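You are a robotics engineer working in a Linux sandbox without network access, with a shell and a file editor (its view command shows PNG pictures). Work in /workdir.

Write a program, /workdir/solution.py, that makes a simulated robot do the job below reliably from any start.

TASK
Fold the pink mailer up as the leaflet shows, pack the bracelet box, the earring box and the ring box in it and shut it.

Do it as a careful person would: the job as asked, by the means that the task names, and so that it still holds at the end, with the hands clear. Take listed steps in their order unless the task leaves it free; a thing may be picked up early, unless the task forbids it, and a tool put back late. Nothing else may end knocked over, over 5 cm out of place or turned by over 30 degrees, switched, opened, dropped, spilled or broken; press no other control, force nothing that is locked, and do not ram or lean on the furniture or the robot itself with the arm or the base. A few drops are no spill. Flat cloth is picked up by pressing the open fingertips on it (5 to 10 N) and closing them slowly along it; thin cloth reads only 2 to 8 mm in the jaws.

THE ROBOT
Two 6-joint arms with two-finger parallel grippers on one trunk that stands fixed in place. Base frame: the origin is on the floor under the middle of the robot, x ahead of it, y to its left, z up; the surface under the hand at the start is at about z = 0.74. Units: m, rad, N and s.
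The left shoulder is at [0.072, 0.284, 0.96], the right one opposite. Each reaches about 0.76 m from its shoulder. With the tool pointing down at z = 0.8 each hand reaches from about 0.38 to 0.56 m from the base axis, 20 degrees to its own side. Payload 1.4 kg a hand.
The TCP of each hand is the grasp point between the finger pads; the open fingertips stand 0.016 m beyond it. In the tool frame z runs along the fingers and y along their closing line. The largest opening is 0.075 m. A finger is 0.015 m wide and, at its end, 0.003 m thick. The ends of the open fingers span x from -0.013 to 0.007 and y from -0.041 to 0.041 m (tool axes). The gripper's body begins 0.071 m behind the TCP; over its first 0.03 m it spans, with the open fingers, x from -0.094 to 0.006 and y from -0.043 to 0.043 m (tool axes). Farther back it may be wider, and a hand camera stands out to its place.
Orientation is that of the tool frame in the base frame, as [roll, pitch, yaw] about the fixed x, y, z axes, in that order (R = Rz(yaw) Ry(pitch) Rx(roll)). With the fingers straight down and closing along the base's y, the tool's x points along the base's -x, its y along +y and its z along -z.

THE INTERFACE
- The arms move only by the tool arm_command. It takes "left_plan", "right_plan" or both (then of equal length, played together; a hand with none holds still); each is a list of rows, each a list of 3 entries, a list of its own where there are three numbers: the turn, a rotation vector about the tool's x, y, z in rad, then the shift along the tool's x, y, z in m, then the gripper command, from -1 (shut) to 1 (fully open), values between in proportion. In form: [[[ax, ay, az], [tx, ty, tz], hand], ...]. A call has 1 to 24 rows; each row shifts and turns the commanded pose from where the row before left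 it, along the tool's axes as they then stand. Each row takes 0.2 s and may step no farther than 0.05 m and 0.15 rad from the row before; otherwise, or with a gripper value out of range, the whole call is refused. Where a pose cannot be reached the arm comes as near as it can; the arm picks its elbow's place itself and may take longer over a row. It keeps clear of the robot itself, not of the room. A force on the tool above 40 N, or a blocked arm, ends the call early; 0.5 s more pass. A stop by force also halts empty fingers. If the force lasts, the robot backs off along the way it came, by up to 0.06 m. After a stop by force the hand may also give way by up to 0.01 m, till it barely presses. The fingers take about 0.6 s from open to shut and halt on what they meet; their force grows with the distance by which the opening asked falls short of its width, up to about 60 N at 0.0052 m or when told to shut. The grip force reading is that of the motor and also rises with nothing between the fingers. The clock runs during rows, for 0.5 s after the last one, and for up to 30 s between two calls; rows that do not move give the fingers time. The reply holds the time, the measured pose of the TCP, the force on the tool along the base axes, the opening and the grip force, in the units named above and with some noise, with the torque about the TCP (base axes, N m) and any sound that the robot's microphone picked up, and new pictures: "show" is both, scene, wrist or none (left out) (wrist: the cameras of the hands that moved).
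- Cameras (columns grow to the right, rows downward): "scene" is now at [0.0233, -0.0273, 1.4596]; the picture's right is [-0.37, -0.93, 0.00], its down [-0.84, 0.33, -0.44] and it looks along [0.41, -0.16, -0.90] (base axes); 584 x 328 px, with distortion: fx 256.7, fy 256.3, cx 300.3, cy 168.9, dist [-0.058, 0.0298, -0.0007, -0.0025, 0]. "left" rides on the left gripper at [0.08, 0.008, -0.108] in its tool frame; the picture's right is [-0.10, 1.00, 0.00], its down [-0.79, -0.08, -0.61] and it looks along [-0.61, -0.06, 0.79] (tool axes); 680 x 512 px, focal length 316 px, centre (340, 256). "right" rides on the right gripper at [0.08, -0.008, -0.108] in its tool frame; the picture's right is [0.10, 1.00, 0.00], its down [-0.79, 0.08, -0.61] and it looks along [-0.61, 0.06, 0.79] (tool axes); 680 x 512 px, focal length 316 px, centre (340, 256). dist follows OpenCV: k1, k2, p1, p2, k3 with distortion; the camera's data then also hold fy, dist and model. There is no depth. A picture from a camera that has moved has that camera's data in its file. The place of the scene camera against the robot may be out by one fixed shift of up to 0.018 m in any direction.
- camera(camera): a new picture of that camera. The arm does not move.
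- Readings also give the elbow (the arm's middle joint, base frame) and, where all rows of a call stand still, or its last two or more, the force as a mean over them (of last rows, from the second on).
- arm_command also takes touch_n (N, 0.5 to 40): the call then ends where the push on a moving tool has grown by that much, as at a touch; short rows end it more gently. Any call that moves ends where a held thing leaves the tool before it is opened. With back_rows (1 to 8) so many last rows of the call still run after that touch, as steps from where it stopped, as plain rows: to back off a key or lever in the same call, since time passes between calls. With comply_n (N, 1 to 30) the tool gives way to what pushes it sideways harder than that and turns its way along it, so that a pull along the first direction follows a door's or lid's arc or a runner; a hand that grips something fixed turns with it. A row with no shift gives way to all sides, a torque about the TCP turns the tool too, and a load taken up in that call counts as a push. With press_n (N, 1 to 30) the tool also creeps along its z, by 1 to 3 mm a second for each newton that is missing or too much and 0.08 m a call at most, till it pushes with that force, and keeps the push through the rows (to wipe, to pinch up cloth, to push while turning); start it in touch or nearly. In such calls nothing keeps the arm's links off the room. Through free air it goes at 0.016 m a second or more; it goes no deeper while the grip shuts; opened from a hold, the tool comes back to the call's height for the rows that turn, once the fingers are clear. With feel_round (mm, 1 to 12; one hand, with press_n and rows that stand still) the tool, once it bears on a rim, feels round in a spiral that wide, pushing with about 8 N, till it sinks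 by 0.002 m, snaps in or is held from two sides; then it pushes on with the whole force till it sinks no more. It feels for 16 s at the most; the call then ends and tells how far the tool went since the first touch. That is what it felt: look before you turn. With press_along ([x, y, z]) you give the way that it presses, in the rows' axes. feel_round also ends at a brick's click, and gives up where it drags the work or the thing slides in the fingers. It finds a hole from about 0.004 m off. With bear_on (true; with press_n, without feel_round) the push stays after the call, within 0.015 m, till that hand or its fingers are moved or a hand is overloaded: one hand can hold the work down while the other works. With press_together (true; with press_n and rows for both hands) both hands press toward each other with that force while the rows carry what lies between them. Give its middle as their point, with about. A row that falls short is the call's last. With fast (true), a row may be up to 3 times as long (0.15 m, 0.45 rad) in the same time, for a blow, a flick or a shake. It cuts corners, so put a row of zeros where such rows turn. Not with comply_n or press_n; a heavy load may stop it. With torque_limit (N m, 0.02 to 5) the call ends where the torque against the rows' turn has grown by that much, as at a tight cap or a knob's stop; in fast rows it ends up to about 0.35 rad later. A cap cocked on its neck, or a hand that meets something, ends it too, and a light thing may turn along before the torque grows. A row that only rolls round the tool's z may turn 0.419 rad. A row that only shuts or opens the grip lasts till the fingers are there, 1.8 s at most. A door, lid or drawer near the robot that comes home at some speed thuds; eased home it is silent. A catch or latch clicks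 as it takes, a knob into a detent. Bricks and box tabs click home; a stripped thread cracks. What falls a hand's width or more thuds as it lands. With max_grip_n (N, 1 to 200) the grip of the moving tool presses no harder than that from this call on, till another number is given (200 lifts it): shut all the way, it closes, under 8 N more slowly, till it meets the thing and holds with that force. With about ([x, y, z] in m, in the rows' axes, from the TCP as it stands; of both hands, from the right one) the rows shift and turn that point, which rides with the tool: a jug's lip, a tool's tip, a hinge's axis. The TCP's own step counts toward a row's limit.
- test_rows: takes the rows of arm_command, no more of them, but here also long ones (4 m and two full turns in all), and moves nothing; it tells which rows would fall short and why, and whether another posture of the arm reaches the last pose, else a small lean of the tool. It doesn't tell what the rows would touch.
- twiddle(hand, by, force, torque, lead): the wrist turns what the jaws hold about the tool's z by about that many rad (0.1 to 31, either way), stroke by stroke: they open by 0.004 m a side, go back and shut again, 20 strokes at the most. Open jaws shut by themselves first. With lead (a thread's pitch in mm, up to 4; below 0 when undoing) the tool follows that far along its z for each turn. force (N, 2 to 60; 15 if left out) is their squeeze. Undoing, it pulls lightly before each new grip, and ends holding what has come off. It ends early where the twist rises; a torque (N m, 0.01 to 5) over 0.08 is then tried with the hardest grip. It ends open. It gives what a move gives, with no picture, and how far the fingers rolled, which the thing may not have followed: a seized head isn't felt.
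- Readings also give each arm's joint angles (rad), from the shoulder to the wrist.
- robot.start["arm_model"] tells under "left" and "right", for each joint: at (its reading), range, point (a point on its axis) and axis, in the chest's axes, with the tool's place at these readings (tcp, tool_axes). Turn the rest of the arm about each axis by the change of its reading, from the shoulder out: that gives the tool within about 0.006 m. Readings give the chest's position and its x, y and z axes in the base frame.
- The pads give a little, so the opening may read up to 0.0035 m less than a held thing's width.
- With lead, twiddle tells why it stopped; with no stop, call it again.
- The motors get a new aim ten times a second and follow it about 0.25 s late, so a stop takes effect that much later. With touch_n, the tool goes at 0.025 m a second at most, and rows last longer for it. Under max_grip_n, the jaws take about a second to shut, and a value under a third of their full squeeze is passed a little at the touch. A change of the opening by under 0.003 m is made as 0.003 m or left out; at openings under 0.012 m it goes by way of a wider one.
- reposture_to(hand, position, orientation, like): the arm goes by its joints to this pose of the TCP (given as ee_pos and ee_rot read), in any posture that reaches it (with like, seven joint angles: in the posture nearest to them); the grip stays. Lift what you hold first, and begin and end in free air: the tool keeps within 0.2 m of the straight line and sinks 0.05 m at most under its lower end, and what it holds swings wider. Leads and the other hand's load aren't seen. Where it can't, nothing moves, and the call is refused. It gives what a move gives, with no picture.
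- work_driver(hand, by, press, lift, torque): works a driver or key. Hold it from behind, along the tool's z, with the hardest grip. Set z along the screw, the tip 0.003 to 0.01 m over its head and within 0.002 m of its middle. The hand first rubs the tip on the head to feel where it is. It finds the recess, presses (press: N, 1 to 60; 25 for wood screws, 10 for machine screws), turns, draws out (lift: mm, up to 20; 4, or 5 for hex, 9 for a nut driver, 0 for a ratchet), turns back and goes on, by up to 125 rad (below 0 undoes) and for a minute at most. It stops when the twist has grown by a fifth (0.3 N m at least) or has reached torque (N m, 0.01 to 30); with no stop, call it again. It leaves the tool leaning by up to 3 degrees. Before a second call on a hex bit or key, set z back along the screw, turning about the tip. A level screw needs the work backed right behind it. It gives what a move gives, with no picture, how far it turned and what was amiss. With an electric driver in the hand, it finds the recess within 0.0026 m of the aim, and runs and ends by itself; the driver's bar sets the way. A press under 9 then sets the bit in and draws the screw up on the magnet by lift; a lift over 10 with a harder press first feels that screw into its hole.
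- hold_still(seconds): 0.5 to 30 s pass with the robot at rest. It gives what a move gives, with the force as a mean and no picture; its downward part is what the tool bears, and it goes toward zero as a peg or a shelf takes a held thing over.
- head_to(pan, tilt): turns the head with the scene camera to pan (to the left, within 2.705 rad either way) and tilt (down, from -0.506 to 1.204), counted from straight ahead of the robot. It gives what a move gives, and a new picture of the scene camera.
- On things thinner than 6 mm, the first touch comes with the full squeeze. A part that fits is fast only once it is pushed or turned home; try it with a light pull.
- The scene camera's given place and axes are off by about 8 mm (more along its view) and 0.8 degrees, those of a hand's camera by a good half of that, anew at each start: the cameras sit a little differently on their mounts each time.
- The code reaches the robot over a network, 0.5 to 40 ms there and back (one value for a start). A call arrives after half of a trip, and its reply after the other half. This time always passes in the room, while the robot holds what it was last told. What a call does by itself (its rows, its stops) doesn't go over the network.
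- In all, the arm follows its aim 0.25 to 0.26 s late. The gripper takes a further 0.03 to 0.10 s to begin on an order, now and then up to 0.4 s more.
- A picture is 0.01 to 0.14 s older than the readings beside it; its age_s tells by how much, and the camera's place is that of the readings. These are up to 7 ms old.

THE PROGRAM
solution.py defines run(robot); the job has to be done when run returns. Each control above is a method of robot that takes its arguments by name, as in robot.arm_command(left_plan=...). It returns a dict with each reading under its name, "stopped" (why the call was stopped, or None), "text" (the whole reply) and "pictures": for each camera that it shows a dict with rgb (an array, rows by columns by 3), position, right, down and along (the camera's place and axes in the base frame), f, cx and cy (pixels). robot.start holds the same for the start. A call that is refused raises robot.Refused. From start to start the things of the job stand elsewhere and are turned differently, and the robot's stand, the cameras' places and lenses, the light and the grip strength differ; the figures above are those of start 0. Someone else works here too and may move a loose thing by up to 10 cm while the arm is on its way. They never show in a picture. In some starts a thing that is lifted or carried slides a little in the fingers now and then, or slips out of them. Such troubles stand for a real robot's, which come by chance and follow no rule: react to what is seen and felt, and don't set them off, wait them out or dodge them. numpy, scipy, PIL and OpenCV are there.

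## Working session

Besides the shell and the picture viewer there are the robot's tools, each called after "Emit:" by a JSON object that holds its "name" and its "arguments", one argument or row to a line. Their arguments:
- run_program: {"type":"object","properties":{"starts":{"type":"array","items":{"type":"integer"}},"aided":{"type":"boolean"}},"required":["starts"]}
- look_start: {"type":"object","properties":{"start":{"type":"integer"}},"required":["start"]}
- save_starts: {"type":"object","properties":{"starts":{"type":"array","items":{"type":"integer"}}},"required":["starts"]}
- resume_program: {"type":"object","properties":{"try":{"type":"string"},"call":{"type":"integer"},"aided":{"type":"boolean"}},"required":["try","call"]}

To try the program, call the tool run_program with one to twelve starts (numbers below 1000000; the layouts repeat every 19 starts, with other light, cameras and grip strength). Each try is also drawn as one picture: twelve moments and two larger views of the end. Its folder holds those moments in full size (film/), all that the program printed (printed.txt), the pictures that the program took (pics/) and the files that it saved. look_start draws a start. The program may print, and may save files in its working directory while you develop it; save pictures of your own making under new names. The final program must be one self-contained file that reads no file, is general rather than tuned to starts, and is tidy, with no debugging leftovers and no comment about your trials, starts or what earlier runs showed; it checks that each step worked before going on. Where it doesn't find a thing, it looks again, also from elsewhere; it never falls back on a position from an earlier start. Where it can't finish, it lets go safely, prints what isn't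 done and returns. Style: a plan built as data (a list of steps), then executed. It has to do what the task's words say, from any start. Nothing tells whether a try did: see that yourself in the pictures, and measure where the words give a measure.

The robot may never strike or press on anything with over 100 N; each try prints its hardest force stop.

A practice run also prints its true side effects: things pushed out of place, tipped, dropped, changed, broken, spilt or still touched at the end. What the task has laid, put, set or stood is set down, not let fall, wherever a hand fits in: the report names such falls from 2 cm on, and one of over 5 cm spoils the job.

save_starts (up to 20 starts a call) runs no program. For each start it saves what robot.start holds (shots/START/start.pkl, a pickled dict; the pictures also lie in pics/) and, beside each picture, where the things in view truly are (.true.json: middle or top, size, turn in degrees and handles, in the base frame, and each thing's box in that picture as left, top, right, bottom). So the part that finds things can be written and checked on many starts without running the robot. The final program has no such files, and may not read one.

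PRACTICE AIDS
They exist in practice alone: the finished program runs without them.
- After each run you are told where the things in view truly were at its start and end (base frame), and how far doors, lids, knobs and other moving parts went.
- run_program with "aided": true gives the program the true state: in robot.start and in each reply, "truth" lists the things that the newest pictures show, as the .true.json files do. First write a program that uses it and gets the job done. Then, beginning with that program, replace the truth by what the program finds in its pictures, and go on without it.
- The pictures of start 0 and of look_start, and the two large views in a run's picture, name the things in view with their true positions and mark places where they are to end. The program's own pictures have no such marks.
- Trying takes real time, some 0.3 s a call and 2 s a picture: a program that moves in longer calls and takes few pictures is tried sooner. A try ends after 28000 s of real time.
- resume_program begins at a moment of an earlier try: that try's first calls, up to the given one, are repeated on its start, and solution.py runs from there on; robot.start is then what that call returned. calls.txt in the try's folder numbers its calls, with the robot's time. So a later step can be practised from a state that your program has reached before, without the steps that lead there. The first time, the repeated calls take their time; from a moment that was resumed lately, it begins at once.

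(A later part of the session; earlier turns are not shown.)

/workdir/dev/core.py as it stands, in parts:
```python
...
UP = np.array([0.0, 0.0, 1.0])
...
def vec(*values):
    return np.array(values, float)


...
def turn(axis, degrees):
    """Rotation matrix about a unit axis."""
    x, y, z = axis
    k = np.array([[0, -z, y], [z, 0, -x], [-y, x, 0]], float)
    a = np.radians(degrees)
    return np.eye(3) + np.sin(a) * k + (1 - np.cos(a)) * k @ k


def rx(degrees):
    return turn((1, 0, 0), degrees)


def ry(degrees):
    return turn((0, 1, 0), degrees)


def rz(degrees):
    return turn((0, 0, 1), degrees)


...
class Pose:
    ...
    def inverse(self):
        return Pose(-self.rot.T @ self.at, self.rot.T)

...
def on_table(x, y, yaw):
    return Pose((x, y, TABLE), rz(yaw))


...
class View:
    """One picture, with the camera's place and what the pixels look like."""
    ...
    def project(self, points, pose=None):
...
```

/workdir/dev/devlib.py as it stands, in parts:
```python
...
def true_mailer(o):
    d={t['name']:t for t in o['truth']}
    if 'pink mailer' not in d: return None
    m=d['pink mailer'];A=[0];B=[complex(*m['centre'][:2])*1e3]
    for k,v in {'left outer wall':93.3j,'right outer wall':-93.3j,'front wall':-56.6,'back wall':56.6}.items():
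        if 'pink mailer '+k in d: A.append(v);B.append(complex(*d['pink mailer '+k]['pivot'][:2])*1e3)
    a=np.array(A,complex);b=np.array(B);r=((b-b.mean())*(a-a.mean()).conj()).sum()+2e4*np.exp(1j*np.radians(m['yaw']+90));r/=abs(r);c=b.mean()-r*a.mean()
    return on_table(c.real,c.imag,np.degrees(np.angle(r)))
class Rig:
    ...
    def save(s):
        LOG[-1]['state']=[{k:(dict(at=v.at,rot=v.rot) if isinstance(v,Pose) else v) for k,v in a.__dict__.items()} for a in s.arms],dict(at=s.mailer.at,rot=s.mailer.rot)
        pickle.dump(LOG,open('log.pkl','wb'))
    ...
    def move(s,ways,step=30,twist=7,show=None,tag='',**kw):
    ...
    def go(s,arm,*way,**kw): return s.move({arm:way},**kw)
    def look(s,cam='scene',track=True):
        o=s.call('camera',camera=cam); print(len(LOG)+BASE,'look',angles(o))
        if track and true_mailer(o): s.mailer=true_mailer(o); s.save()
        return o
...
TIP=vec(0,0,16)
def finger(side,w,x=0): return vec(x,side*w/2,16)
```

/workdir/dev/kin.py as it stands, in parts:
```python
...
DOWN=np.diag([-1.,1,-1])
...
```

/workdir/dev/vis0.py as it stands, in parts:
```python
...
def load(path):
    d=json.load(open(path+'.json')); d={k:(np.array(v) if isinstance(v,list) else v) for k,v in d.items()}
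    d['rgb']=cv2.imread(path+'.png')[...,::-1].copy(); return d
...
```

```bash
cd /workdir/dev; cat devlib.py; cat mk.py; cat dry.py; cat e4.py; cat mont.py crop.py; ls ../runs
```

```text
# ================= development harness
import pickle, base64, sys
np.set_printoptions(precision=1,suppress=True,linewidth=200)
LOG=[]
STD=('time_s','_ee_','_wrist_force','_torque','_width','_grip_force','_joint angles','_elbow','chest','head pan','joints allow','still pressing','stops so far','mean force')
def extra(o): return ' | '.join(l[:130] for l in o['text'].split('\n') if not any(s in l.split(':')[0] for s in STD))
SHORT={'left':'L','right':'R','front':'f','back':'b','ear':'e','wall':'','outer':'o','inner':'i','top':'t','lid':'lid','wing':'w','tuck':'tuck','flap':''}
def angles(o):
    T=o.get('truth',[])
    return ' '.join(sorted('%s=%.0f'%(''.join(SHORT[w] for w in t['name'].split()[2:]).replace('lidw','w'),t['now']) for t in T if 'now' in t and abs(t['now'])>1.5))+''.join(' M%.0f,%.0f,%.0f %.0f t%.0f'%(*(1e3*np.array(t['centre'])),t['yaw']+90,t['tilt']) for t in T if t['name']=='pink mailer')
KP={'left inner wall':(0,191.1),'right inner wall':(0,-191.1),'left wall top':(0,157.8),'right wall top':(0,-157.8),'left front ear':(-85.6,114.9),'right front ear':(-85.6,-114.9),'left back ear':(85.6,114.9),'right back ear':(85.6,-114.9),'front wall':(-86.5,0),'back wall':(87.3,0),'left outer wall':(0,124),'right outer wall':(0,-124)}
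def true_mailer(o):
    d={t['name']:t for t in o['truth']}
    if 'pink mailer' not in d: return None
    m=d['pink mailer'];A=[0];B=[complex(*m['centre'][:2])*1e3]
    for k,v in {'left outer wall':93.3j,'right outer wall':-93.3j,'front wall':-56.6,'back wall':56.6}.items():
        if 'pink mailer '+k in d: A.append(v);B.append(complex(*d['pink mailer '+k]['pivot'][:2])*1e3)
    a=np.array(A,complex);b=np.array(B);r=((b-b.mean())*(a-a.mean()).conj()).sum()+2e4*np.exp(1j*np.radians(m['yaw']+90));r/=abs(r);c=b.mean()-r*a.mean()
    return on_table(c.real,c.imag,np.degrees(np.angle(r)))
class Rig:
    def __init__(s,robot):
        s.robot=robot; s.mailer=on_table(0,0,0); s.quiet=False; s.tips={}
        s.L,s.R=s.arms=[Arm(k,robot.start) for k in('left','right')] if STATE is None else pickle.loads(base64.b64decode(STATE))[0]
        if STATE is not None:
            s.mailer=pickle.loads(base64.b64decode(STATE))[1]
            for a in s.arms: a.take(robot.start)
    def call(s,name,after=None,**kw):
        o=getattr(s.robot,name)(**kw)
        if 'left_ee_pos' in o:
            for a in s.arms: a.take(o)
        if after: after(o)
        d={k:v for k,v in o.items() if k not in('pictures','arm_model')}
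        d['cams']={c:{a:b for a,b in p.items() if a!='rgb'} for c,p in o.get('pictures',{}).items()}
        LOG.append(d); s.save(); return o
    def save(s):
        LOG[-1]['state']=[{k:(dict(at=v.at,rot=v.rot) if isinstance(v,Pose) else v) for k,v in a.__dict__.items()} for a in s.arms],dict(at=s.mailer.at,rot=s.mailer.rot)
        pickle.dump(LOG,open('log.pkl','wb'))
    def poses(s,arm,way,step,twist):
        """way: list of (point in mailer frame, rot in mailer frame, tool point, opening)"""
        out=[];q=arm.solve_book(arm.told) if 0 else arm.joints
        cur=arm.corrected(arm.told,q);op=arm.opening
        for w in way:
            if w is None: out.append((out[-1][0] if out else arm.told,op));continue
            p,rot,tp,o2=w; tp=np.array(tp,float); op=op if o2 is None else o2
            rot=cur.rot if rot is None else s.mailer.rot@rot
            p0=cur@tp; p=p0 if p is None else s.mailer@p; a=log_rot(rot@cur.rot.T)
            n=int(max(1,np.ceil((np.linalg.norm(p-p0)+np.radians(np.linalg.norm(a))*np.linalg.norm(tp))/step-1e-3),np.ceil(np.linalg.norm(a)/twist-1e-3)))
            for i in range(1,n+1):
                R=exp_rot(a*i/n)@cur.rot; g=Pose(p0+(p-p0)*i/n-R@tp,R)
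                q,e=arm.solve(g,q)
                if e>1: print('   IK miss',arm.side,round(e),q)
                out.append((arm.chain(q)[0],op))
            cur=g; s.tips[arm]=(tp,s.mailer.inverse()@p)
        return out
    def move(s,ways,step=30,twist=7,show=None,tag='',**kw):
        P={a:s.poses(a,w,step,twist) for a,w in ways.items()}
        n=max(len(p) for p in P.values())
        for a in P: P[a]+=[P[a][-1]]*(n-len(P[a]))
        for i in range(0,n,24):
            args=dict(kw)
            for a in P:
                rows=[]
                for pose,op in P[a][i:i+24]:
                    d=a.told.inverse()@pose; rows.append([np.radians(log_rot(d.rot)).tolist(),(d.at/1e3).tolist(),float(op/37.5-1)]); a.told,a.opening=pose,op
                args[a.side+'_plan']=rows
                if 'press_n' in kw: args['press_along']=(a.told.rot.T@-UP).tolist()
            if show and i+24>=n: args['show']=show
            def after(o):
                for a in P:
                    if o['stopped'] or 'out of reach' in o['text']: a.told=a.read
                    elif 'press_n' in kw: a.told=Pose((*a.told.at[:2],a.read.at[2]),a.told.rot)
            o=s.call('arm_command',after,**args); ex=extra(o)
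            if not s.quiet and (i+24>=n or o['stopped']) or ex:
                line='%d %s'%(len(LOG)+BASE,tag)
                for a in P:
                    tp,goal=s.tips.get(a,(vec(0,0,16),0)); at=s.mailer.inverse()@(a.pose@tp)
                    line+=' %s%s e%s F%s w%.1f'%(a.side[0],at,(at-goal),(s.mailer.rot.T@a.force).round().astype(int),a.width)
                print(line,angles(o) if 'show' in args else '',ex)
            if o['stopped'] or 'out of reach' in ex: break
        return o
    def go(s,arm,*way,**kw): return s.move({arm:way},**kw)
    def look(s,cam='scene',track=True):
        o=s.call('camera',camera=cam); print(len(LOG)+BASE,'look',angles(o))
        if track and true_mailer(o): s.mailer=true_mailer(o); s.save()
        return o
    def calibrate(s):
        s.mailer=true_mailer(s.robot.start); s.quiet=True
        blank=s.mailer; c=blank@(40,0,0); s.mailer=on_table(min(c[0],380),c[1]/3,0)
        park=lambda a:((-120,a.sign*380,240),DOWN,TIP,75)
        s.move({a:[park(a)] for a in s.arms})
        for a in s.arms:
            g=a.sign;sights=[]
            for p,tilt,lean,roll in [((0,60,150),0,0,0),((20,120,110),40,-10,0),((-40,60,130),10,-25,-70),((-10,30,130),0,0,-30),((-20,60,120),25,-5,70),((-30,80,100),30,-30,10)]:
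                o=s.go(a,(vec(*p)*(1,g,1),ry(lean)@rx(-g*tilt)@rz(g*roll)@DOWN,TIP,75),None,show='wrist')
                if 'dry' in o: continue
                v=View(o['pictures'][a.side]); f=camera_from_blank(v,blank.inverse()@a.camera(a.pose))
                if f is None: print('no fit');continue
                sights.append((v,a.read,a.joints,a.width,*f,find_fingertips(v,v.project(fingertips(a.width),a.mount))))
                r=a.calibrate(sights,blank)
            print(a.side,'cal',len(sights) and round(r,2),a.errors)
            s.go(a,park(a))
        s.mailer=blank; s.quiet=False; s.save()
TIP=vec(0,0,16)
def finger(side,w,x=0): return vec(x,side*w/2,16)
#!/usr/bin/env python3
# mk.py exp.py [run call]
import sys,glob,pickle,base64,re,py_compile
src=open('core.py').read()+open('devlib.py').read()
state='STATE=None\nBASE=0\n'
if len(sys.argv)>2:
    d=sorted(glob.glob('/workdir/runs/'+sys.argv[2]+'*'))[-1];n=int(sys.argv[3])
    log=pickle.load(open(d+'/log.pkl','rb'));base=int(re.search(r'^BASE=(\d+)',open(d+'/solution.py').read(),re.M).group(1))
    st=log[n-base-1]['state']
    src=src.replace("""[Arm(k,robot.start) for k in('left','right')] if STATE is None else pickle.loads(base64.b64decode(STATE))[0]""","""[revive(d) for d in pickle.loads(base64.b64decode(STATE))[0]]""").replace("s.mailer=pickle.loads(base64.b64decode(STATE))[1]","s.mailer=Pose(**pickle.loads(base64.b64decode(STATE))[1])")
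    state='STATE=%r\nBASE=%d\ndef revive(d):\n    a=Arm.__new__(Arm);a.__dict__={k:(Pose(**v) if isinstance(v,dict) else v) for k,v in d.items()};return a\n'%(base64.b64encode(pickle.dumps(st)),n)
    print(d.split('/')[-1],n)
open('../solution.py','w').write(src+state+open(sys.argv[1]).read());py_compile.compile('../solution.py',doraise=True)
#!/usr/bin/env python3
# dry run of ../solution.py on an ideal robot: checks reach and row sizes.  dry.py start [-v]
import sys,pickle,json,runpy,os,io,contextlib,re,numpy as np
from scipy.spatial.transform import Rotation as Rot
from kin import *
os.chdir('/tmp')
G=runpy.run_path('/workdir/solution.py')
class Robot:
    class Refused(Exception): pass
    def __init__(s,n):
        s.start=st=pickle.load(open(f'/workdir/shots/{n}/start.pkl','rb'));T={}
        for c in['scene','left','right']:
            for t in json.load(open(f'/workdir/shots/{n}/pics/000_{c}.true.json'))['things']: T[t['name']]=t
        st['truth']=list(T.values());s.o=dict(st,text='',dry=1,truth=[]);s.c={}
        if G.get('STATE'):
            for d in pickle.loads(G['base64'].b64decode(G['STATE']))[0]:
                k=d['side'];st[k+'_ee_pos']=d['told']['at']/1e3;st[k+'_ee_rot']=Rot.from_matrix(d['told']['rot']).as_euler('xyz');st[k+'_joint angles']=np.insert(np.radians(d['joints']),2,0);s.o.update({a:b for a,b in st.items() if a.startswith(k)})
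        for k in CH: s.c[k]=[np.array(st[k+'_ee_pos']),rpy(st[k+'_ee_rot']),np.delete(st[k+'_joint angles'],2)]
    def arm_command(s,**kw):
        for k in CH:
            p,R,q=s.c[k];worst=9
            for a,t,g in kw.get(k+'_plan',[]):
                assert np.linalg.norm(a)<=.15 and np.linalg.norm(t)<=.05 and abs(g)<=1,(a,t,g)
                p=p+R@t;R=R@rv(a);q,e=CH[k].ik(p,R,q);s.o[k+'_width']=(g+1)*.0375;m=CH[k].margin(q)
                if m.min()<worst: worst=m.min();j=m.argmin()
            if worst<.12: print('   MARGIN',k,'joint',j,round(np.degrees(worst)))
            s.c[k]=[p,R,q];s.o[k+'_ee_pos']=p;s.o[k+'_ee_rot']=Rot.from_matrix(R).as_euler('xyz');s.o[k+'_joint angles']=np.insert(q,2,0)
        return dict(s.o)
    def camera(s,**k): return dict(s.o)
    hold_still=head_to=camera
buf=io.StringIO()
try:
    with contextlib.redirect_stdout(buf): G['run'](Robot(int(sys.argv[1])))
finally:
    L=buf.getvalue().split('\n')
    for i,l in enumerate(L):
        if '-v' in sys.argv or 'miss' in l or 'MARGIN' in l or (i and ('miss' in L[i-1] or 'MARGIN' in L[i-1])): print(l[:150])
    print('dry run lines',len(L))
def arc(h,r,a,y,out):  # hinge x, radius, fold angle, lateral, direction
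    return vec(h+out*r*np.cos(np.radians(a)),y,1.5+r*np.sin(np.radians(a)))
def run(robot):
    g=Rig(robot);L,R=g.arms;g.look()
    f=finger(1,70);RR=ry(-6)@rz(90)@DOWN
    g.go(L,((30,55,-10),None,TIP,0))
    g.go(R,((-122,-30,10),RR,f,70),((-122,-30,0),None,f,70),tag='down')
    g.go(R,((-107,-30,0),None,f,70),step=3,tag='push',show='wrist')
    g.go(R,((-107,-30,5),None,f,70),step=1,tag='lift',show='wrist')
    g.go(R,((-106,-30,18),None,f,70),step=2,tag='lift',show='wrist')
    g.go(R,*[(arc(-56.6,54,a,-30,-1),None,f,75) for a in(25,35,45)],step=5,tag='arc',show='wrist')
    g.go(R,*[(arc(-56.6,52,a,-30,-1),None,f,75) for a in(45,55,65,75,85)],step=5,tag='arc',show='both')
    g.go(R,((-130,-30,50),None,f,75),tag='away',show='both')
import sys,glob
from PIL import Image, ImageDraw
# usage: mont.py run cols scale name1 name2 ...   (wrist pictures are turned 180 deg)
run=sorted(glob.glob('/workdir/runs/'+sys.argv[1]+'*'))[-1]; cols=int(sys.argv[2]); sc=float(sys.argv[3])
fs=[]
for n in sys.argv[4:]: fs+=sorted(glob.glob(run+'/pics/'+n+'*.png'))
ims=[]
for f in fs:
    im=Image.open(f).convert('RGB')
    if 'scene' not in f: im=im.rotate(180)
    im=im.resize((int(im.width*sc),int(im.height*sc)),Image.LANCZOS)
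    ImageDraw.Draw(im).text((3,3),f.split('/')[-1][:-4],fill=(255,255,0)); ims.append(im)
W=max(i.width for i in ims);H=max(i.height for i in ims)
out=Image.new('RGB',(W*min(cols,len(ims)),H*((len(ims)+cols-1)//cols)))
for k,i in enumerate(ims): out.paste(i,((k%cols)*W,(k//cols)*H))
out.save('/tmp/a.png'); print(out.size)
import sys,glob
from PIL import Image, ImageDraw
# usage: crop.py run cols scale x0 y0 x1 y1 names...
run=sorted(glob.glob('/workdir/runs/'+sys.argv[1]+'*'))[-1]; cols=int(sys.argv[2]); sc=float(sys.argv[3]); box=tuple(map(int,sys.argv[4:8]))
fs=[]
for n in sys.argv[8:]: fs+=sorted(glob.glob(run+'/pics/'+n+'*.png'))
ims=[]
for f in fs:
    im=Image.open(f).convert('RGB')
    if 'scene' not in f: im=im.rotate(180)
    im=im.crop(box)
    im=im.resize((int(im.width*sc),int(im.height*sc)),Image.LANCZOS)
    ImageDraw.Draw(im).text((3,3),f.split('/')[-1][:-4],fill=(255,255,0)); ims.append(im)
W=max(i.width for i in ims);H=max(i.height for i in ims)
out=Image.new('RGB',(W*min(cols,len(ims)),H*((len(ims)+cols-1)//cols)))
for k,i in enumerate(ims): out.paste(i,((k%cols)*W,(k//cols)*H))
out.save('/tmp/a.png'); print(out.size)
002_start13
003_start14
004_start13
005_start13
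006_start13
007_start6
007_start7
007_start9
008_start13
009_start13
010_start13
011_start13
```

```bash
cd /workdir/dev; ls ../runs/011_start13 ../runs/011_start13/pics; cat ../runs/011_start13/printed.txt; python mont.py 011 3 0.7 '*_right' '*_scene'
```

```text
../runs/011_start13:
calls.txt
film
film.png
log.pkl
pics
printed.txt
solution.py

../runs/011_start13/pics:
028_scene.json
028_scene.png
031_right.json
031_right.png
032_right.json
032_right.png
034_right.json
034_right.png
035_right.json
035_right.png
036_right.json
036_right.png
036_scene.json
036_scene.png
037_right.json
037_right.png
037_scene.json
037_scene.png
18 look  M421,3,741 -7 t0
19  l[30.6 50.9 -0.3] e[ 0.6 -4.1  9.7] F[-5  3 11] w0.0  
20 down r[-121.2  -30.8    1.6] e[ 0.8 -0.8  1.6] F[-1 -2  2] w70.5  
21 push r[-114.   -31.2    0.3] e[-7.  -1.2  0.3] F[-6 -4  2] w70.5  M422,2,741 -6 t0 
22 lift r[-113.5  -31.5    3.1] e[-6.5 -1.5 -1.9] F[ 1  3 -4] w70.5  M423,2,741 -6 t0 
23 lift r[-108.   -29.4   14.8] e[-2.   0.6 -3.2] F[ 0  2 -2] w70.5  M423,1,741 -6 t0 
24 arc r[-96.7 -29.9  36.9] e[-1.9  0.1 -2.8] F[ 0  0 -2] w75.0  M423,1,741 -6 t0 
25 arc r[-61.6 -29.3  53.5] e[-0.4  0.7  0.2] F[-3 -5  1] w75.0  M423,1,741 -6 t0 
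26 away r[-131.2  -31.3   47.9] e[-1.2 -1.3 -2.1] F[ 3  6 -2] w75.0  M423,1,741 -6 t0 
(1425, 1074)
```

View /tmp/a.png

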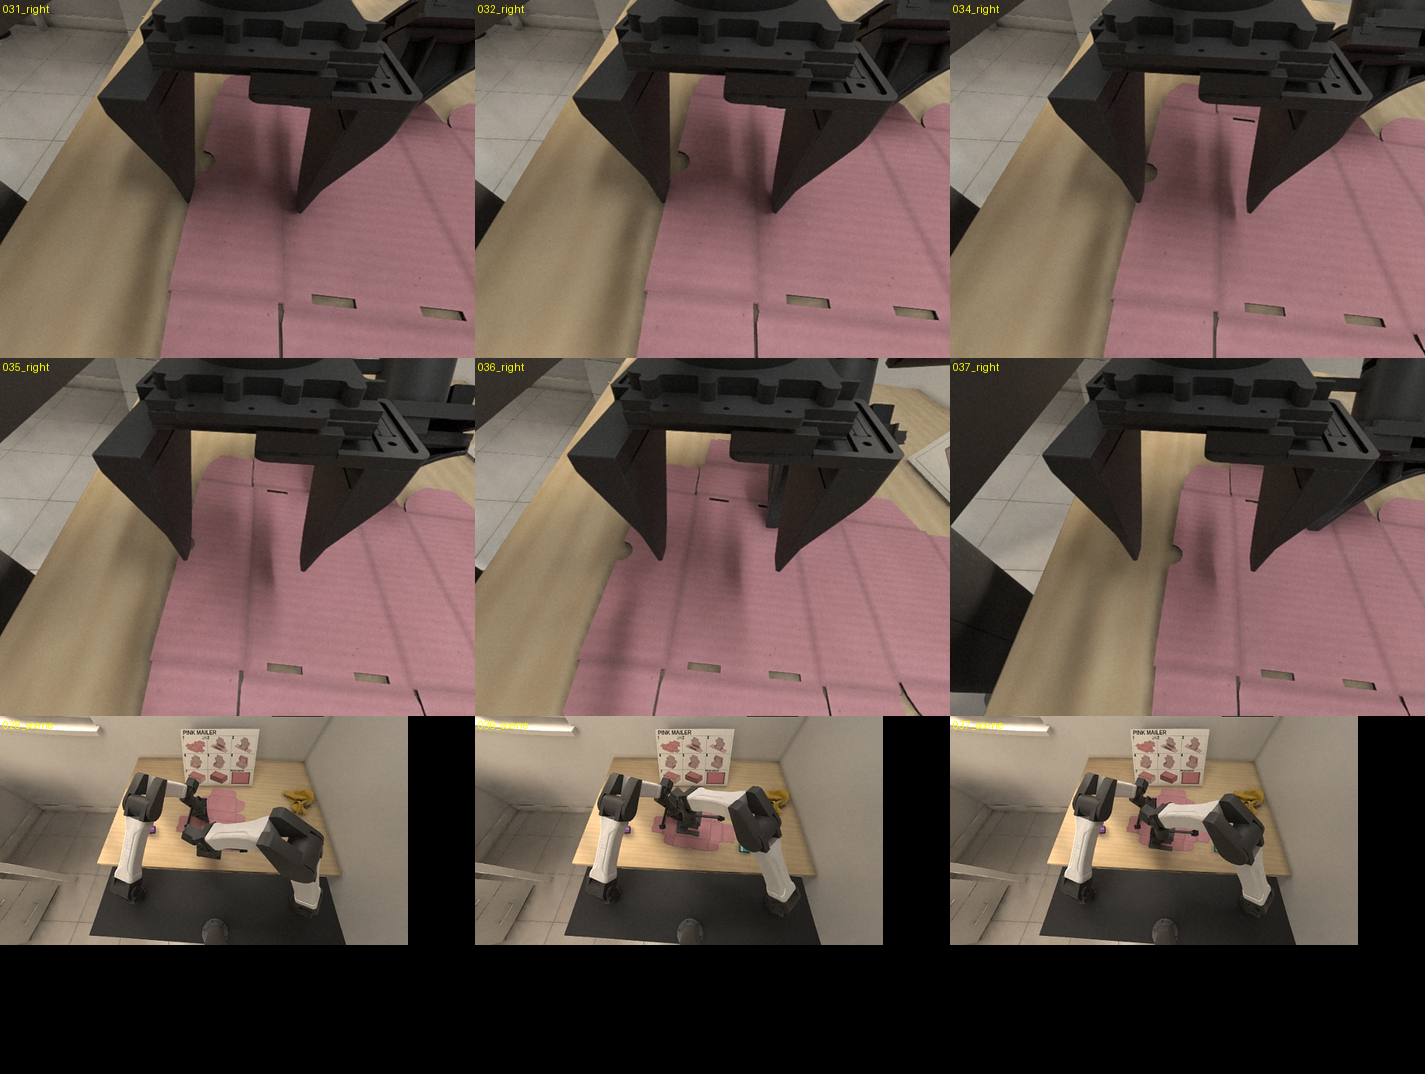

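View /workdir/start0/pics/000_scene.png

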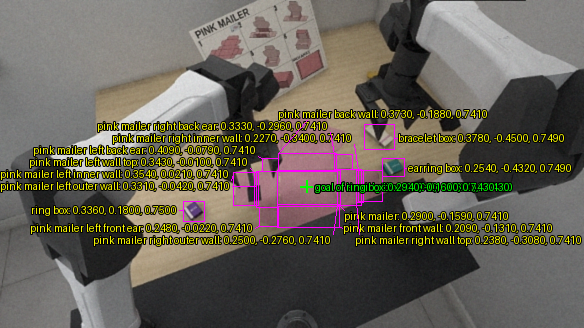

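```bash
cd /workdir/dev; cat > e5.py <<'EOF'
def arc(h,r,a,y,out,off=0):  # hinge x, radius, fold angle, lateral, direction
    c,s=np.cos(np.radians(a)),np.sin(np.radians(a))
    return vec(h+out*(r*c+off*s),y,1.5+r*s-off*c)
def run(robot):
    g=Rig(robot);L,R=g.arms;g.look()
    T=lambda phi: ry(-phi)@rz(90)@DOWN
    A=lambda w: finger(-1,w)
    g.go(R,((-48,-35,40),T(2),A(75),75),((-48,-35,8),None,A(75),75),tag='above')
    g.go(R,((-48,-35,-6),None,A(75),75),None,step=3,tag='press',show='wrist')
    g.go(R,((-48,-35,-6),None,A(69),0),None,None,None,None,tag='shut',max_grip_n=6,show='wrist')
    for phi in(-5,-15,-25,-40):
        g.go(R,((-48,-35,-6),T(phi),A(68),0),twist=3,tag='roll%d'%phi,show='wrist')
    g.go(R,((-48,-35,-4),None,A(68),75),None,None,tag='open',show='wrist')
    g.go(R,((-55,-35,60),None,A(68),75),((-60,-100,120),T(0),A(68),75),tag='up',show='both')
EOF
./mk.py e5.py 009 15 && ./dry.py 13; cat kin.py | head -30; python - <<'EOF'
import pickle,numpy as np
s=pickle.load(open('/workdir/shots/0/start.pkl','rb'))
np.set_printoptions(precision=3,suppress=True)
m=s['arm_model']['left']
for k in m: print(k,np.array(m[k]))
EOF
```

```text
009_start13 15
   IK miss right 1 [ 39.5  75.7  39.8  88.   66.2 -50.5]
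   IK miss right 58 [ 38.8  83.8  23.2  88.   64.6 -52.2]
   IK miss right 98 [ 38.1  80.3  29.9  88.   63.1 -53.8]

dry run lines 11
import numpy as np, pickle
from scipy.spatial.transform import Rotation as Rot
def rv(v): return Rot.from_rotvec(v).as_matrix()
def rpy(r): return Rot.from_euler('xyz', r).as_matrix()
def Rx(a): return rv([np.radians(a),0,0])
def Ry(a): return rv([0,np.radians(a),0])
def Rz(a): return rv([0,0,np.radians(a)])
DOWN=np.diag([-1.,1,-1])
def rod(a,t):
    K=np.array([[0,-a[2],a[1]],[a[2],0,-a[0]],[-a[1],a[0],0]])
    return np.eye(3)+np.sin(t)*K+(1-np.cos(t))*K@K
class Chain:
    def __init__(s,m,chest=(0,0,0.96)):
        k=[0,1,3,4,5,6]
        s.at=np.array(m['at'])[k]; s.rng=np.array(m['range'])[k]
        s.pt=np.array(m['point'])[k]+chest; s.ax=np.array(m['axis'])[k]; s.ax/=np.linalg.norm(s.ax,axis=1)[:,None]
        s.tcp=np.array(m['tcp'])+chest; s.R=Rot.from_matrix(np.array(m['tool_axes']).T).as_matrix()
    def fk(s,q,full=False):
        R=np.eye(3);t=np.zeros(3);P=[];A=[]
        for i in range(6):
            P.append(R@s.pt[i]+t);A.append(R@s.ax[i])
            Q=rod(s.ax[i],q[i]-s.at[i]); t=R@(s.pt[i]-Q@s.pt[i])+t; R=R@Q
        p=R@s.tcp+t
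        if full: return p,R@s.R,np.array(P),np.array(A)
        return p,R@s.R
    def ik(s,p,R,q0=None,n=40):
        q=(s.at if q0 is None else np.array(q0)).copy()
        for i in range(n):
            pc,Rc,P,A=s.fk(q,True)
            e=np.r_[p-pc,0.2*Rot.from_matrix(R@Rc.T).as_rotvec()]
at [0.906 0.572 0.    1.193 1.37  1.566 0.903]
range [[-2.583  3.019]
 [-1.536  2.059]
 [ 0.     0.   ]
 [ 0.035  3.054]
 [-1.536  1.536]
 [ 0.035  3.107]
 [-2.059  2.059]]
point [[ 0.06   0.3   -0.041]
 [ 0.072  0.284  0.   ]
 [ 0.072  0.284  0.   ]
 [ 0.16   0.172  0.222]
 [ 0.316 -0.027  0.234]
 [ 0.341 -0.058  0.16 ]
 [ 0.316 -0.027  0.124]]
axis [[ 0.     0.    -1.   ]
 [ 0.787  0.617  0.   ]
 [ 0.     0.     0.   ]
 [ 0.787  0.617  0.   ]
 [ 0.787  0.617  0.   ]
 [ 0.617 -0.787  0.007]
 [-0.     0.008  1.   ]]
slides [False False False False False False False]
tcp [ 0.272 -0.028 -0.007]
tool_axes [[-1.     0.004 -0.   ]
 [ 0.004  1.    -0.008]
 [ 0.    -0.008 -1.   ]]Traceback (most recent call last):
  File "/workdir/dev/./dry.py", line 33, in <module>
    with contextlib.redirect_stdout(buf): G['run'](Robot(int(sys.argv[1])))
                                          ~~~~~~~~^^^^^^^^^^^^^^^^^^^^^^^^^
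  File "/workdir/solution.py", line 411, in run
    g.go(R,((-48,-35,-6),T(phi),A(68),0),twist=3,tag='roll%d'%phi,show='wrist')
    ~~~~^^^^^^^^^^^^^^^^^^^^^^^^^^^^^^^^^^^^^^^^^^^^^^^^^^^^^^^^^^^^^^^^^^^^^^^
  File "/workdir/solution.py", line 372, in go
    def go(s,arm,*way,**kw): return s.move({arm:way},**kw)
                                    ~~~~~~^^^^^^^^^^^^^^^^
  File "/workdir/solution.py", line 363, in move
    o=s.call('arm_command',after,**args); ex=extra(o)
  File "/workdir/solution.py", line 319, in call
    o=getattr(s.robot,name)(**kw)
  File "/workdir/dev/./dry.py", line 23, in arm_command
    assert np.linalg.norm(a)<=.15 and np.linalg.norm(t)<=.05 and abs(g)<=1,(a,t,g)
           ^^^^^^^^^^^^^^^^^^^^^^^^^^^^^^^^^^^^^^^^^^^^^^^^^^^^^^^^^^^^^^^
AssertionError: ([0.08837834438644411, -0.11252800362124124, -0.0810681394404509], [-0.03032473274866866, -0.036436607904523126, -0.0046672226928782265], -1.0)
```

Emit:
{"name": "resume_program", "arguments": {
  "try": "009_start13",
  "call": 15,
  "aided": true
}}

```text
start 13: the program crashed; ended at 58 s after 8 calls; force stops 0; side effects: none; picture: runs/012_start13/film.png
truly, at the start (base frame, m): pink mailer middle [0.421, 0.005, 0.741], turned -97.0 degrees; bracelet box middle [0.419, -0.299, 0.749], turned 132.0 degrees; pink mailer inside top [0.425, 0.005, 0.743], turned -97.0 degrees; earring box middle [0.318, -0.262, 0.749], turned -94.0 degrees; ring box middle [0.395, 0.36, 0.75], turned -80.0 degrees; pink mailer left front ear middle [0.35, 0.129, 0.741], turned to -0.0 degrees (shut 90.0, open 0.0); pink mailer right wall top middle [0.403, -0.152, 0.741], turned to 0.0 degrees (shut 90.0, open 0.0); pink mailer right inner wall middle [0.399, -0.185, 0.741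], turned to 0.0 degrees (shut 90.0, open 0.0); pink mailer right outer wall middle [0.407, -0.118, 0.741], turned to -0.0 degrees (shut 90.0, open 0.0); pink mailer right front ear middle [0.323, -0.099, 0.741], turned to -0.0 degrees (shut 90.0, open 0.0); pink mailer front wall middle [0.335, 0.015, 0.741], turned to 0.0 degrees (shut 90.0, open 0.0); pink mailer left outer wall middle [0.436, 0.128, 0.741], turned to -0.0 degrees (shut 90.0, open 0.0); pink mailer left wall top middle [0.44, 0.162, 0.741], turned to 0.0 degrees (shut 90.0, open 0.0); pink mailer right back ear middle [0.493, -0.119, 0.741], turned to 0.0 degrees (shut 90.0, open 0.0); pink mailer left inner wall middle [0.444, 0.195, 0.741], turned to 0.0 degrees (shut 90.0, open 0.0); pink mailer left back ear middle [0.52, 0.109, 0.741], turned to 0.0 degrees (shut 90.0, open 0.0)
truly, at the end (base frame, m): pink mailer middle [0.417, 0.005, 0.742], turned -97.0 degrees; bracelet box middle [0.419, -0.299, 0.749], turned 132.0 degrees; pink mailer inside top [0.421, 0.005, 0.743], turned -97.0 degrees; ring box middle [0.395, 0.36, 0.75], turned -80.0 degrees; pink mailer front wall middle [0.331, 0.016, 0.743], turned to 2.7 degrees (shut 90.0, open 0.0); pink mailer right front ear middle [0.318, -0.099, 0.743], turned to 0.0 degrees (shut 90.0, open 0.0); pink mailer right outer wall middle [0.402, -0.118, 0.742], turned to 0.0 degrees (shut 90.0, open 0.0); pink mailer right wall top middle [0.398, -0.151, 0.742], turned to -0.0 degrees (shut 90.0, open 0.0); pink mailer left front ear middle [0.346, 0.13, 0.743], turned to 0.0 degrees (shut 90.0, open 0.0); pink mailer back wall middle [0.504, -0.005, 0.742], turned to -0.0 degrees (shut 90.0, open 0.0); pink mailer right inner wall middle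 [0.394, -0.185, 0.742], turned to -0.0 degrees (shut 90.0, open 0.0); pink mailer right back ear middle [0.488, -0.119, 0.742], turned to 0.0 degrees (shut 90.0, open 0.0); pink mailer left outer wall middle [0.432, 0.128, 0.742], turned to 0.0 degrees (shut 90.0, open 0.0); pink mailer left wall top middle [0.436, 0.162, 0.742], turned to -0.0 degrees (shut 90.0, open 0.0); pink mailer left back ear middle [0.516, 0.109, 0.742], turned to 0.0 degrees (shut 90.0, open 0.0); pink mailer left inner wall middle [0.44, 0.195, 0.742], turned to -0.0 degrees (shut 90.0, open 0.0)
truly, parts that move: pink mailer left front ear turns from 90 (shut) to 0 (open) degrees: -0 at the start, -0 to -0 on the way, 0 at the end; pink mailer right wall top turns from 90 (shut) to 0 (open) degrees: 0 at the start, 0 to 0 on the way, -0 at the end; pink mailer right inner wall turns from 90 (shut) to 0 (open) degrees: 0 at the start, 0 to 0 on the way, -0 at the end; pink mailer right outer wall turns from 90 (shut) to 0 (open) degrees: -0 at the start, -0 to -0 on the way, 0 at the end; pink mailer right front ear turns from 90 (shut) to 0 (open) degrees: -0 at the start, -0 to -0 on the way, 0 at the end; pink mailer front wall turns from 90 (shut) to 0 (open) degrees: 0 at the start, 0 to 18.8 on the way, 2.7 at the end; pink mailer left outer wall turns from 90 (shut) to 0 (open) degrees: -0 at the start, -0 to -0 on the way, 0 at the end; pink mailer left wall top turns from 90 (shut) to 0 (open) degrees: 0 at the start, 0 to 0 on the way, -0 at the end
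16 look  M421,5,741 -7 t0
17 above r[-48.9 -35.1   9.3] e[-0.9 -0.1  1.3] F[0 0 2] w75.0  
18 press r[-48.2 -36.    0.9] e[-0.2 -1.   6.9] F[-3 -1 17] w75.0  M422,5,741 -7 t0 
19 shut r[-49.  -36.4   1.1] e[-1.  -1.4  7.1] F[-5 -2 14] w68.4  M420,5,741 -7 t0 
20 roll-5 r[-49.4 -36.5   1.1] e[-1.4 -1.5  7.1] F[-6 -2 12] w68.1 f=8 M420,5,741 -7 t0 
21 roll-15 r[-49.3 -36.5   1.1] e[-1.3 -1.5  7.1] F[-5 -3 12] w67.5 f=19 M420,5,741 -7 t0 
22 roll-25 r[-47.7 -37.   -1.1] e[ 0.3 -2.   4.9] F[-6 -4  7] w50.4 f=3 M418,5,742 -7 t0 
   IK miss right 1 [ 39.5  75.7  39.8  88.   66.2 -50.5]
   IK miss right 58 [ 38.7  83.8  23.2  88.   64.6 -52.3]
   IK miss right 87 [ 38.1  87.   16.   88.   63.1 -53.5]
Traceback (most recent call last):
  File "solution.py", line 411, in run
    g.go(R,((-48,-35,-6),T(phi),A(68),0),twist=3,tag='roll%d'%phi,show='wrist')
    ~~~~^^^^^^^^^^^^^^^^^^^^^^^^^^^^^^^^^^^^^^^^^^^^^^^^^^^^^^^^^^^^^^^^^^^^^^^
  File "solution.py", line 372, in go
    def go(s,arm,*way,**kw): return s.move({arm:way},**kw)
                                    ~~~~~~^^^^^^^^^^^^^^^^
  File "solution.py", line 363, in move
    o=s.call('arm_command',after,**args); ex=extra(o)
  File "solution.py", line 319, in call
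    o=getattr(s.robot,name)(**kw)
Refused: row 4 steps farther than a row can; nothing moved
```

```bash
cd /workdir/dev; python crop.py 012 3 1.5 180 190 500 380 '*_right'; python - <<'EOF'
import pickle,numpy as np
np.set_printoptions(precision=2,suppress=True)
for d in pickle.load(open('/workdir/runs/012_start13/log.pkl','rb')):
    if 'right_width' in d: print(d['time_s'],d['right_width'],d['right_grip_force'],d['right_torque'],np.degrees(d['right_ee_rot']),np.degrees(d['right_joint angles']))
EOF
```

```text
(1440, 570)
50.7 0.075 0.0 [-0.01, 0.09, -0.01] [-177.22    1.49  -95.57] [ 51.11  45.09   0.    92.3   39.88  91.5  -33.17]
52.4 0.075 0.1 [0.12, 0.1, -0.1] [-176.99    0.97  -95.68] [ 51.22  46.41   0.    92.3   38.9   91.9  -33.17]
54.0 0.0684 10.2 [-0.02, -0.4, 0.07] [-176.99    0.92  -95.68] [ 50.88  46.52   0.    92.02  39.02  92.02 -33.4 ]
55.1 0.0681 9.4 [-0.11, -0.57, 0.12] [176.3    0.8  -95.63] [ 48.47  49.39   0.    85.6   46.52  86.52 -35.92]
56.5 0.0675 4.9 [-0.08, -0.51, 0.07] [165.99   1.03 -95.68] [ 44.98  55.12   0.    74.43  58.61  78.61 -40.22]
57.9 0.0504 0.1 [-0.07, -0.2, 0.1] [156.3    1.32 -95.91] [ 41.83  63.48   0.    60.28  71.91  71.79 -45.09]
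```

View /tmp/a.png

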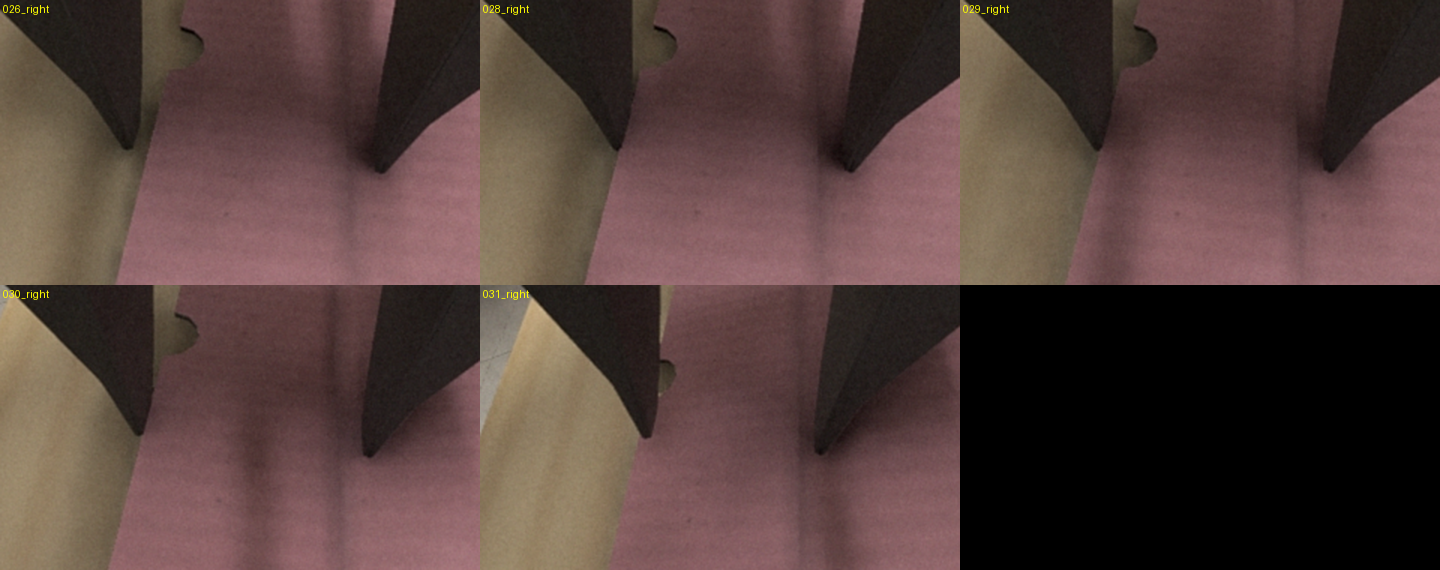

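```bash
cd /workdir/dev; cat > tops.py <<'EOF'
import pickle,json,numpy as np,cv2
from core import *
ims=[]
for n in range(19):
    s=pickle.load(open(f'/workdir/shots/{n}/start.pkl','rb'))
    v=View(s['pictures']['scene'])
    xs=np.arange(800,40,-4.);ys=np.arange(600,-600,-4.)
    X,Y=np.meshgrid(xs,ys,indexing='ij');p=v.project(np.c_[X.ravel(),Y.ravel(),np.full(X.size,740.)]).astype(np.float32)
    im=cv2.remap(np.asarray(s['pictures']['scene']['rgb']),p[:,0].reshape(X.shape),p[:,1].reshape(X.shape),cv2.INTER_LINEAR)
    for x in(200,300): cv2.line(im,(0,(800-x)//4),(300,(800-x)//4),(0,255,255),1)
    cv2.circle(im,(150,(800-330)//4),2,(0,255,0),-1)
    cv2.putText(im,str(n),(2,14),0,.5,(255,255,0),1);ims.append(im)
ims.append(ims[0]*0)
cv2.imwrite('/tmp/a.png',np.vstack([np.hstack(ims[i:i+5]) for i in range(0,20,5)])[...,::-1])
EOF
python tops.py
```

```text
(no output)
```

View /tmp/a.png

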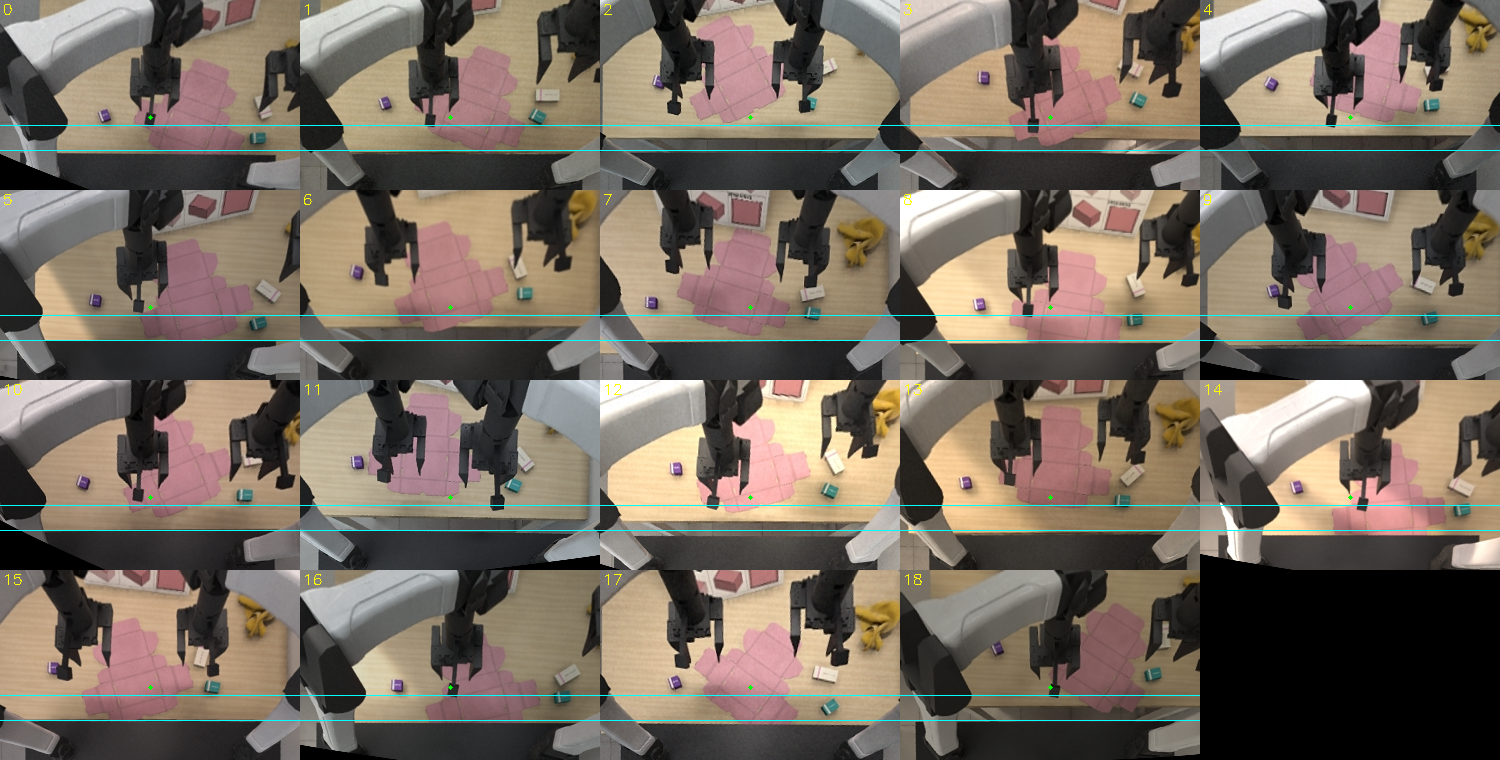

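```bash
cd /workdir/dev; python - <<'EOF'
s=open('devlib.py').read()
s=s.replace("def finger(side,w,x=0): return vec(x,side*w/2,16)","""def finger(side,w,x=0): return vec(x,side*w/2,16)
def park(g,*arms): g.move({a:[(g.mailer.inverse()@vec(250,a.sign*380,960),g.mailer.rot.T@DOWN,TIP,75)] for a in arms},step=40)
def bye(g): g.robot.head_to(pan=2.5,tilt=0)
def pinch(g,arm,c,u,roll,r,phis,a=2,pitch=0,grip=12,deep=9,show='wrist',high=40):
    u=vec(*u,0);c=vec(*c,0)-a*u;R0=rz(roll)@ry(-pitch)@DOWN;B=int(np.sign(R0[:,1]@u));k=np.cross(u,UP)
    T=lambda phi: turn(k,phi)@R0
    w=min(75,r+a+7);A=lambda w: finger(-B,w)
    g.go(arm,(c+high*UP,T(-2.5),A(w),w),(c+8*UP,None,A(w),w),tag='above')
    o=g.go(arm,(c+(3-deep)*UP,None,A(w),w),None,step=3,tag='press',show=show)
    o=g.go(arm,(c+(3-deep)*UP,None,A(w),0),None,None,None,None,tag='shut',max_grip_n=grip);print('   grip',o[arm.side+'_grip_force'])
    c=c+u*(w-r-a)/2;w=r+a
    for phi in phis:
        o=g.go(arm,(c+(3-deep)*UP,T(phi),A(w),0),twist=4,tag='roll%d'%phi,show=show);print('   grip',o[arm.side+'_grip_force'])
    g.go(arm,(c+(3-deep)*UP,None,A(w),75),None,None,(c+high*UP-10*u,None,A(w),75),(c+(high+40)*UP-10*u,T(0),A(w),75),tag='off',max_grip_n=200)
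def drag(g,x,y,yaw=0):
    T=lambda a: ry(-10)@rx(-20*a.sign)@DOWN
    g.move({a:[((0,a.sign*70,60),T(a),TIP,0),((0,a.sign*70,8),None,TIP,0)] for a in g.arms})
    g.move({a:[((0,a.sign*70,-1),None,TIP,0)] for a in g.arms},step=3,tag='press')
    g.mailer=on_table(x,y,yaw)
    g.move({a:[((0,a.sign*70,-1),T(a),TIP,0)] for a in g.arms},step=8,tag='drag')
    g.move({a:[((0,a.sign*70,60),None,TIP,0)] for a in g.arms})
""")
s=s.replace("if 'dry' in o: continue","if 'dry' in o: continue")
s=s.replace("if track and true_mailer(o): s.mailer=true_mailer(o); s.save()","if track and 'dry' not in o and true_mailer(o): s.mailer=true_mailer(o); s.save()")
open('devlib.py','w').write(s)
s=open('dry.py').read()
s=s.replace("print('dry run lines',len(L))","print('dry run lines',len(L))\nsys.exit(any('miss' in l for l in L))")
open('dry.py','w').write(s)
EOF
cat > e6.py <<'EOF'
def run(robot):
    g=Rig(robot);L,R=g.arms
    drag(g,335,0);park(g,L,R);g.look()
    pinch(g,R,(-56.6,-35),(-1,0),90,60.2,(15,25,35));g.look()
    pinch(g,R,(56.6,-106),(1,0),90,57.3,(15,30,45));park(g,R);g.look()
    pinch(g,R,(0,-161),(0,-1),0,57.8,(20,40));park(g,R);g.look()
    pinch(g,L,(0,154.3),(0,1),0,64.5,(20,45));park(g,L);g.look()
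    bye(g)
EOF
./mk.py e6.py 009 15 && ./dry.py 13
```

```text
009_start13 15
dry run lines 54
```

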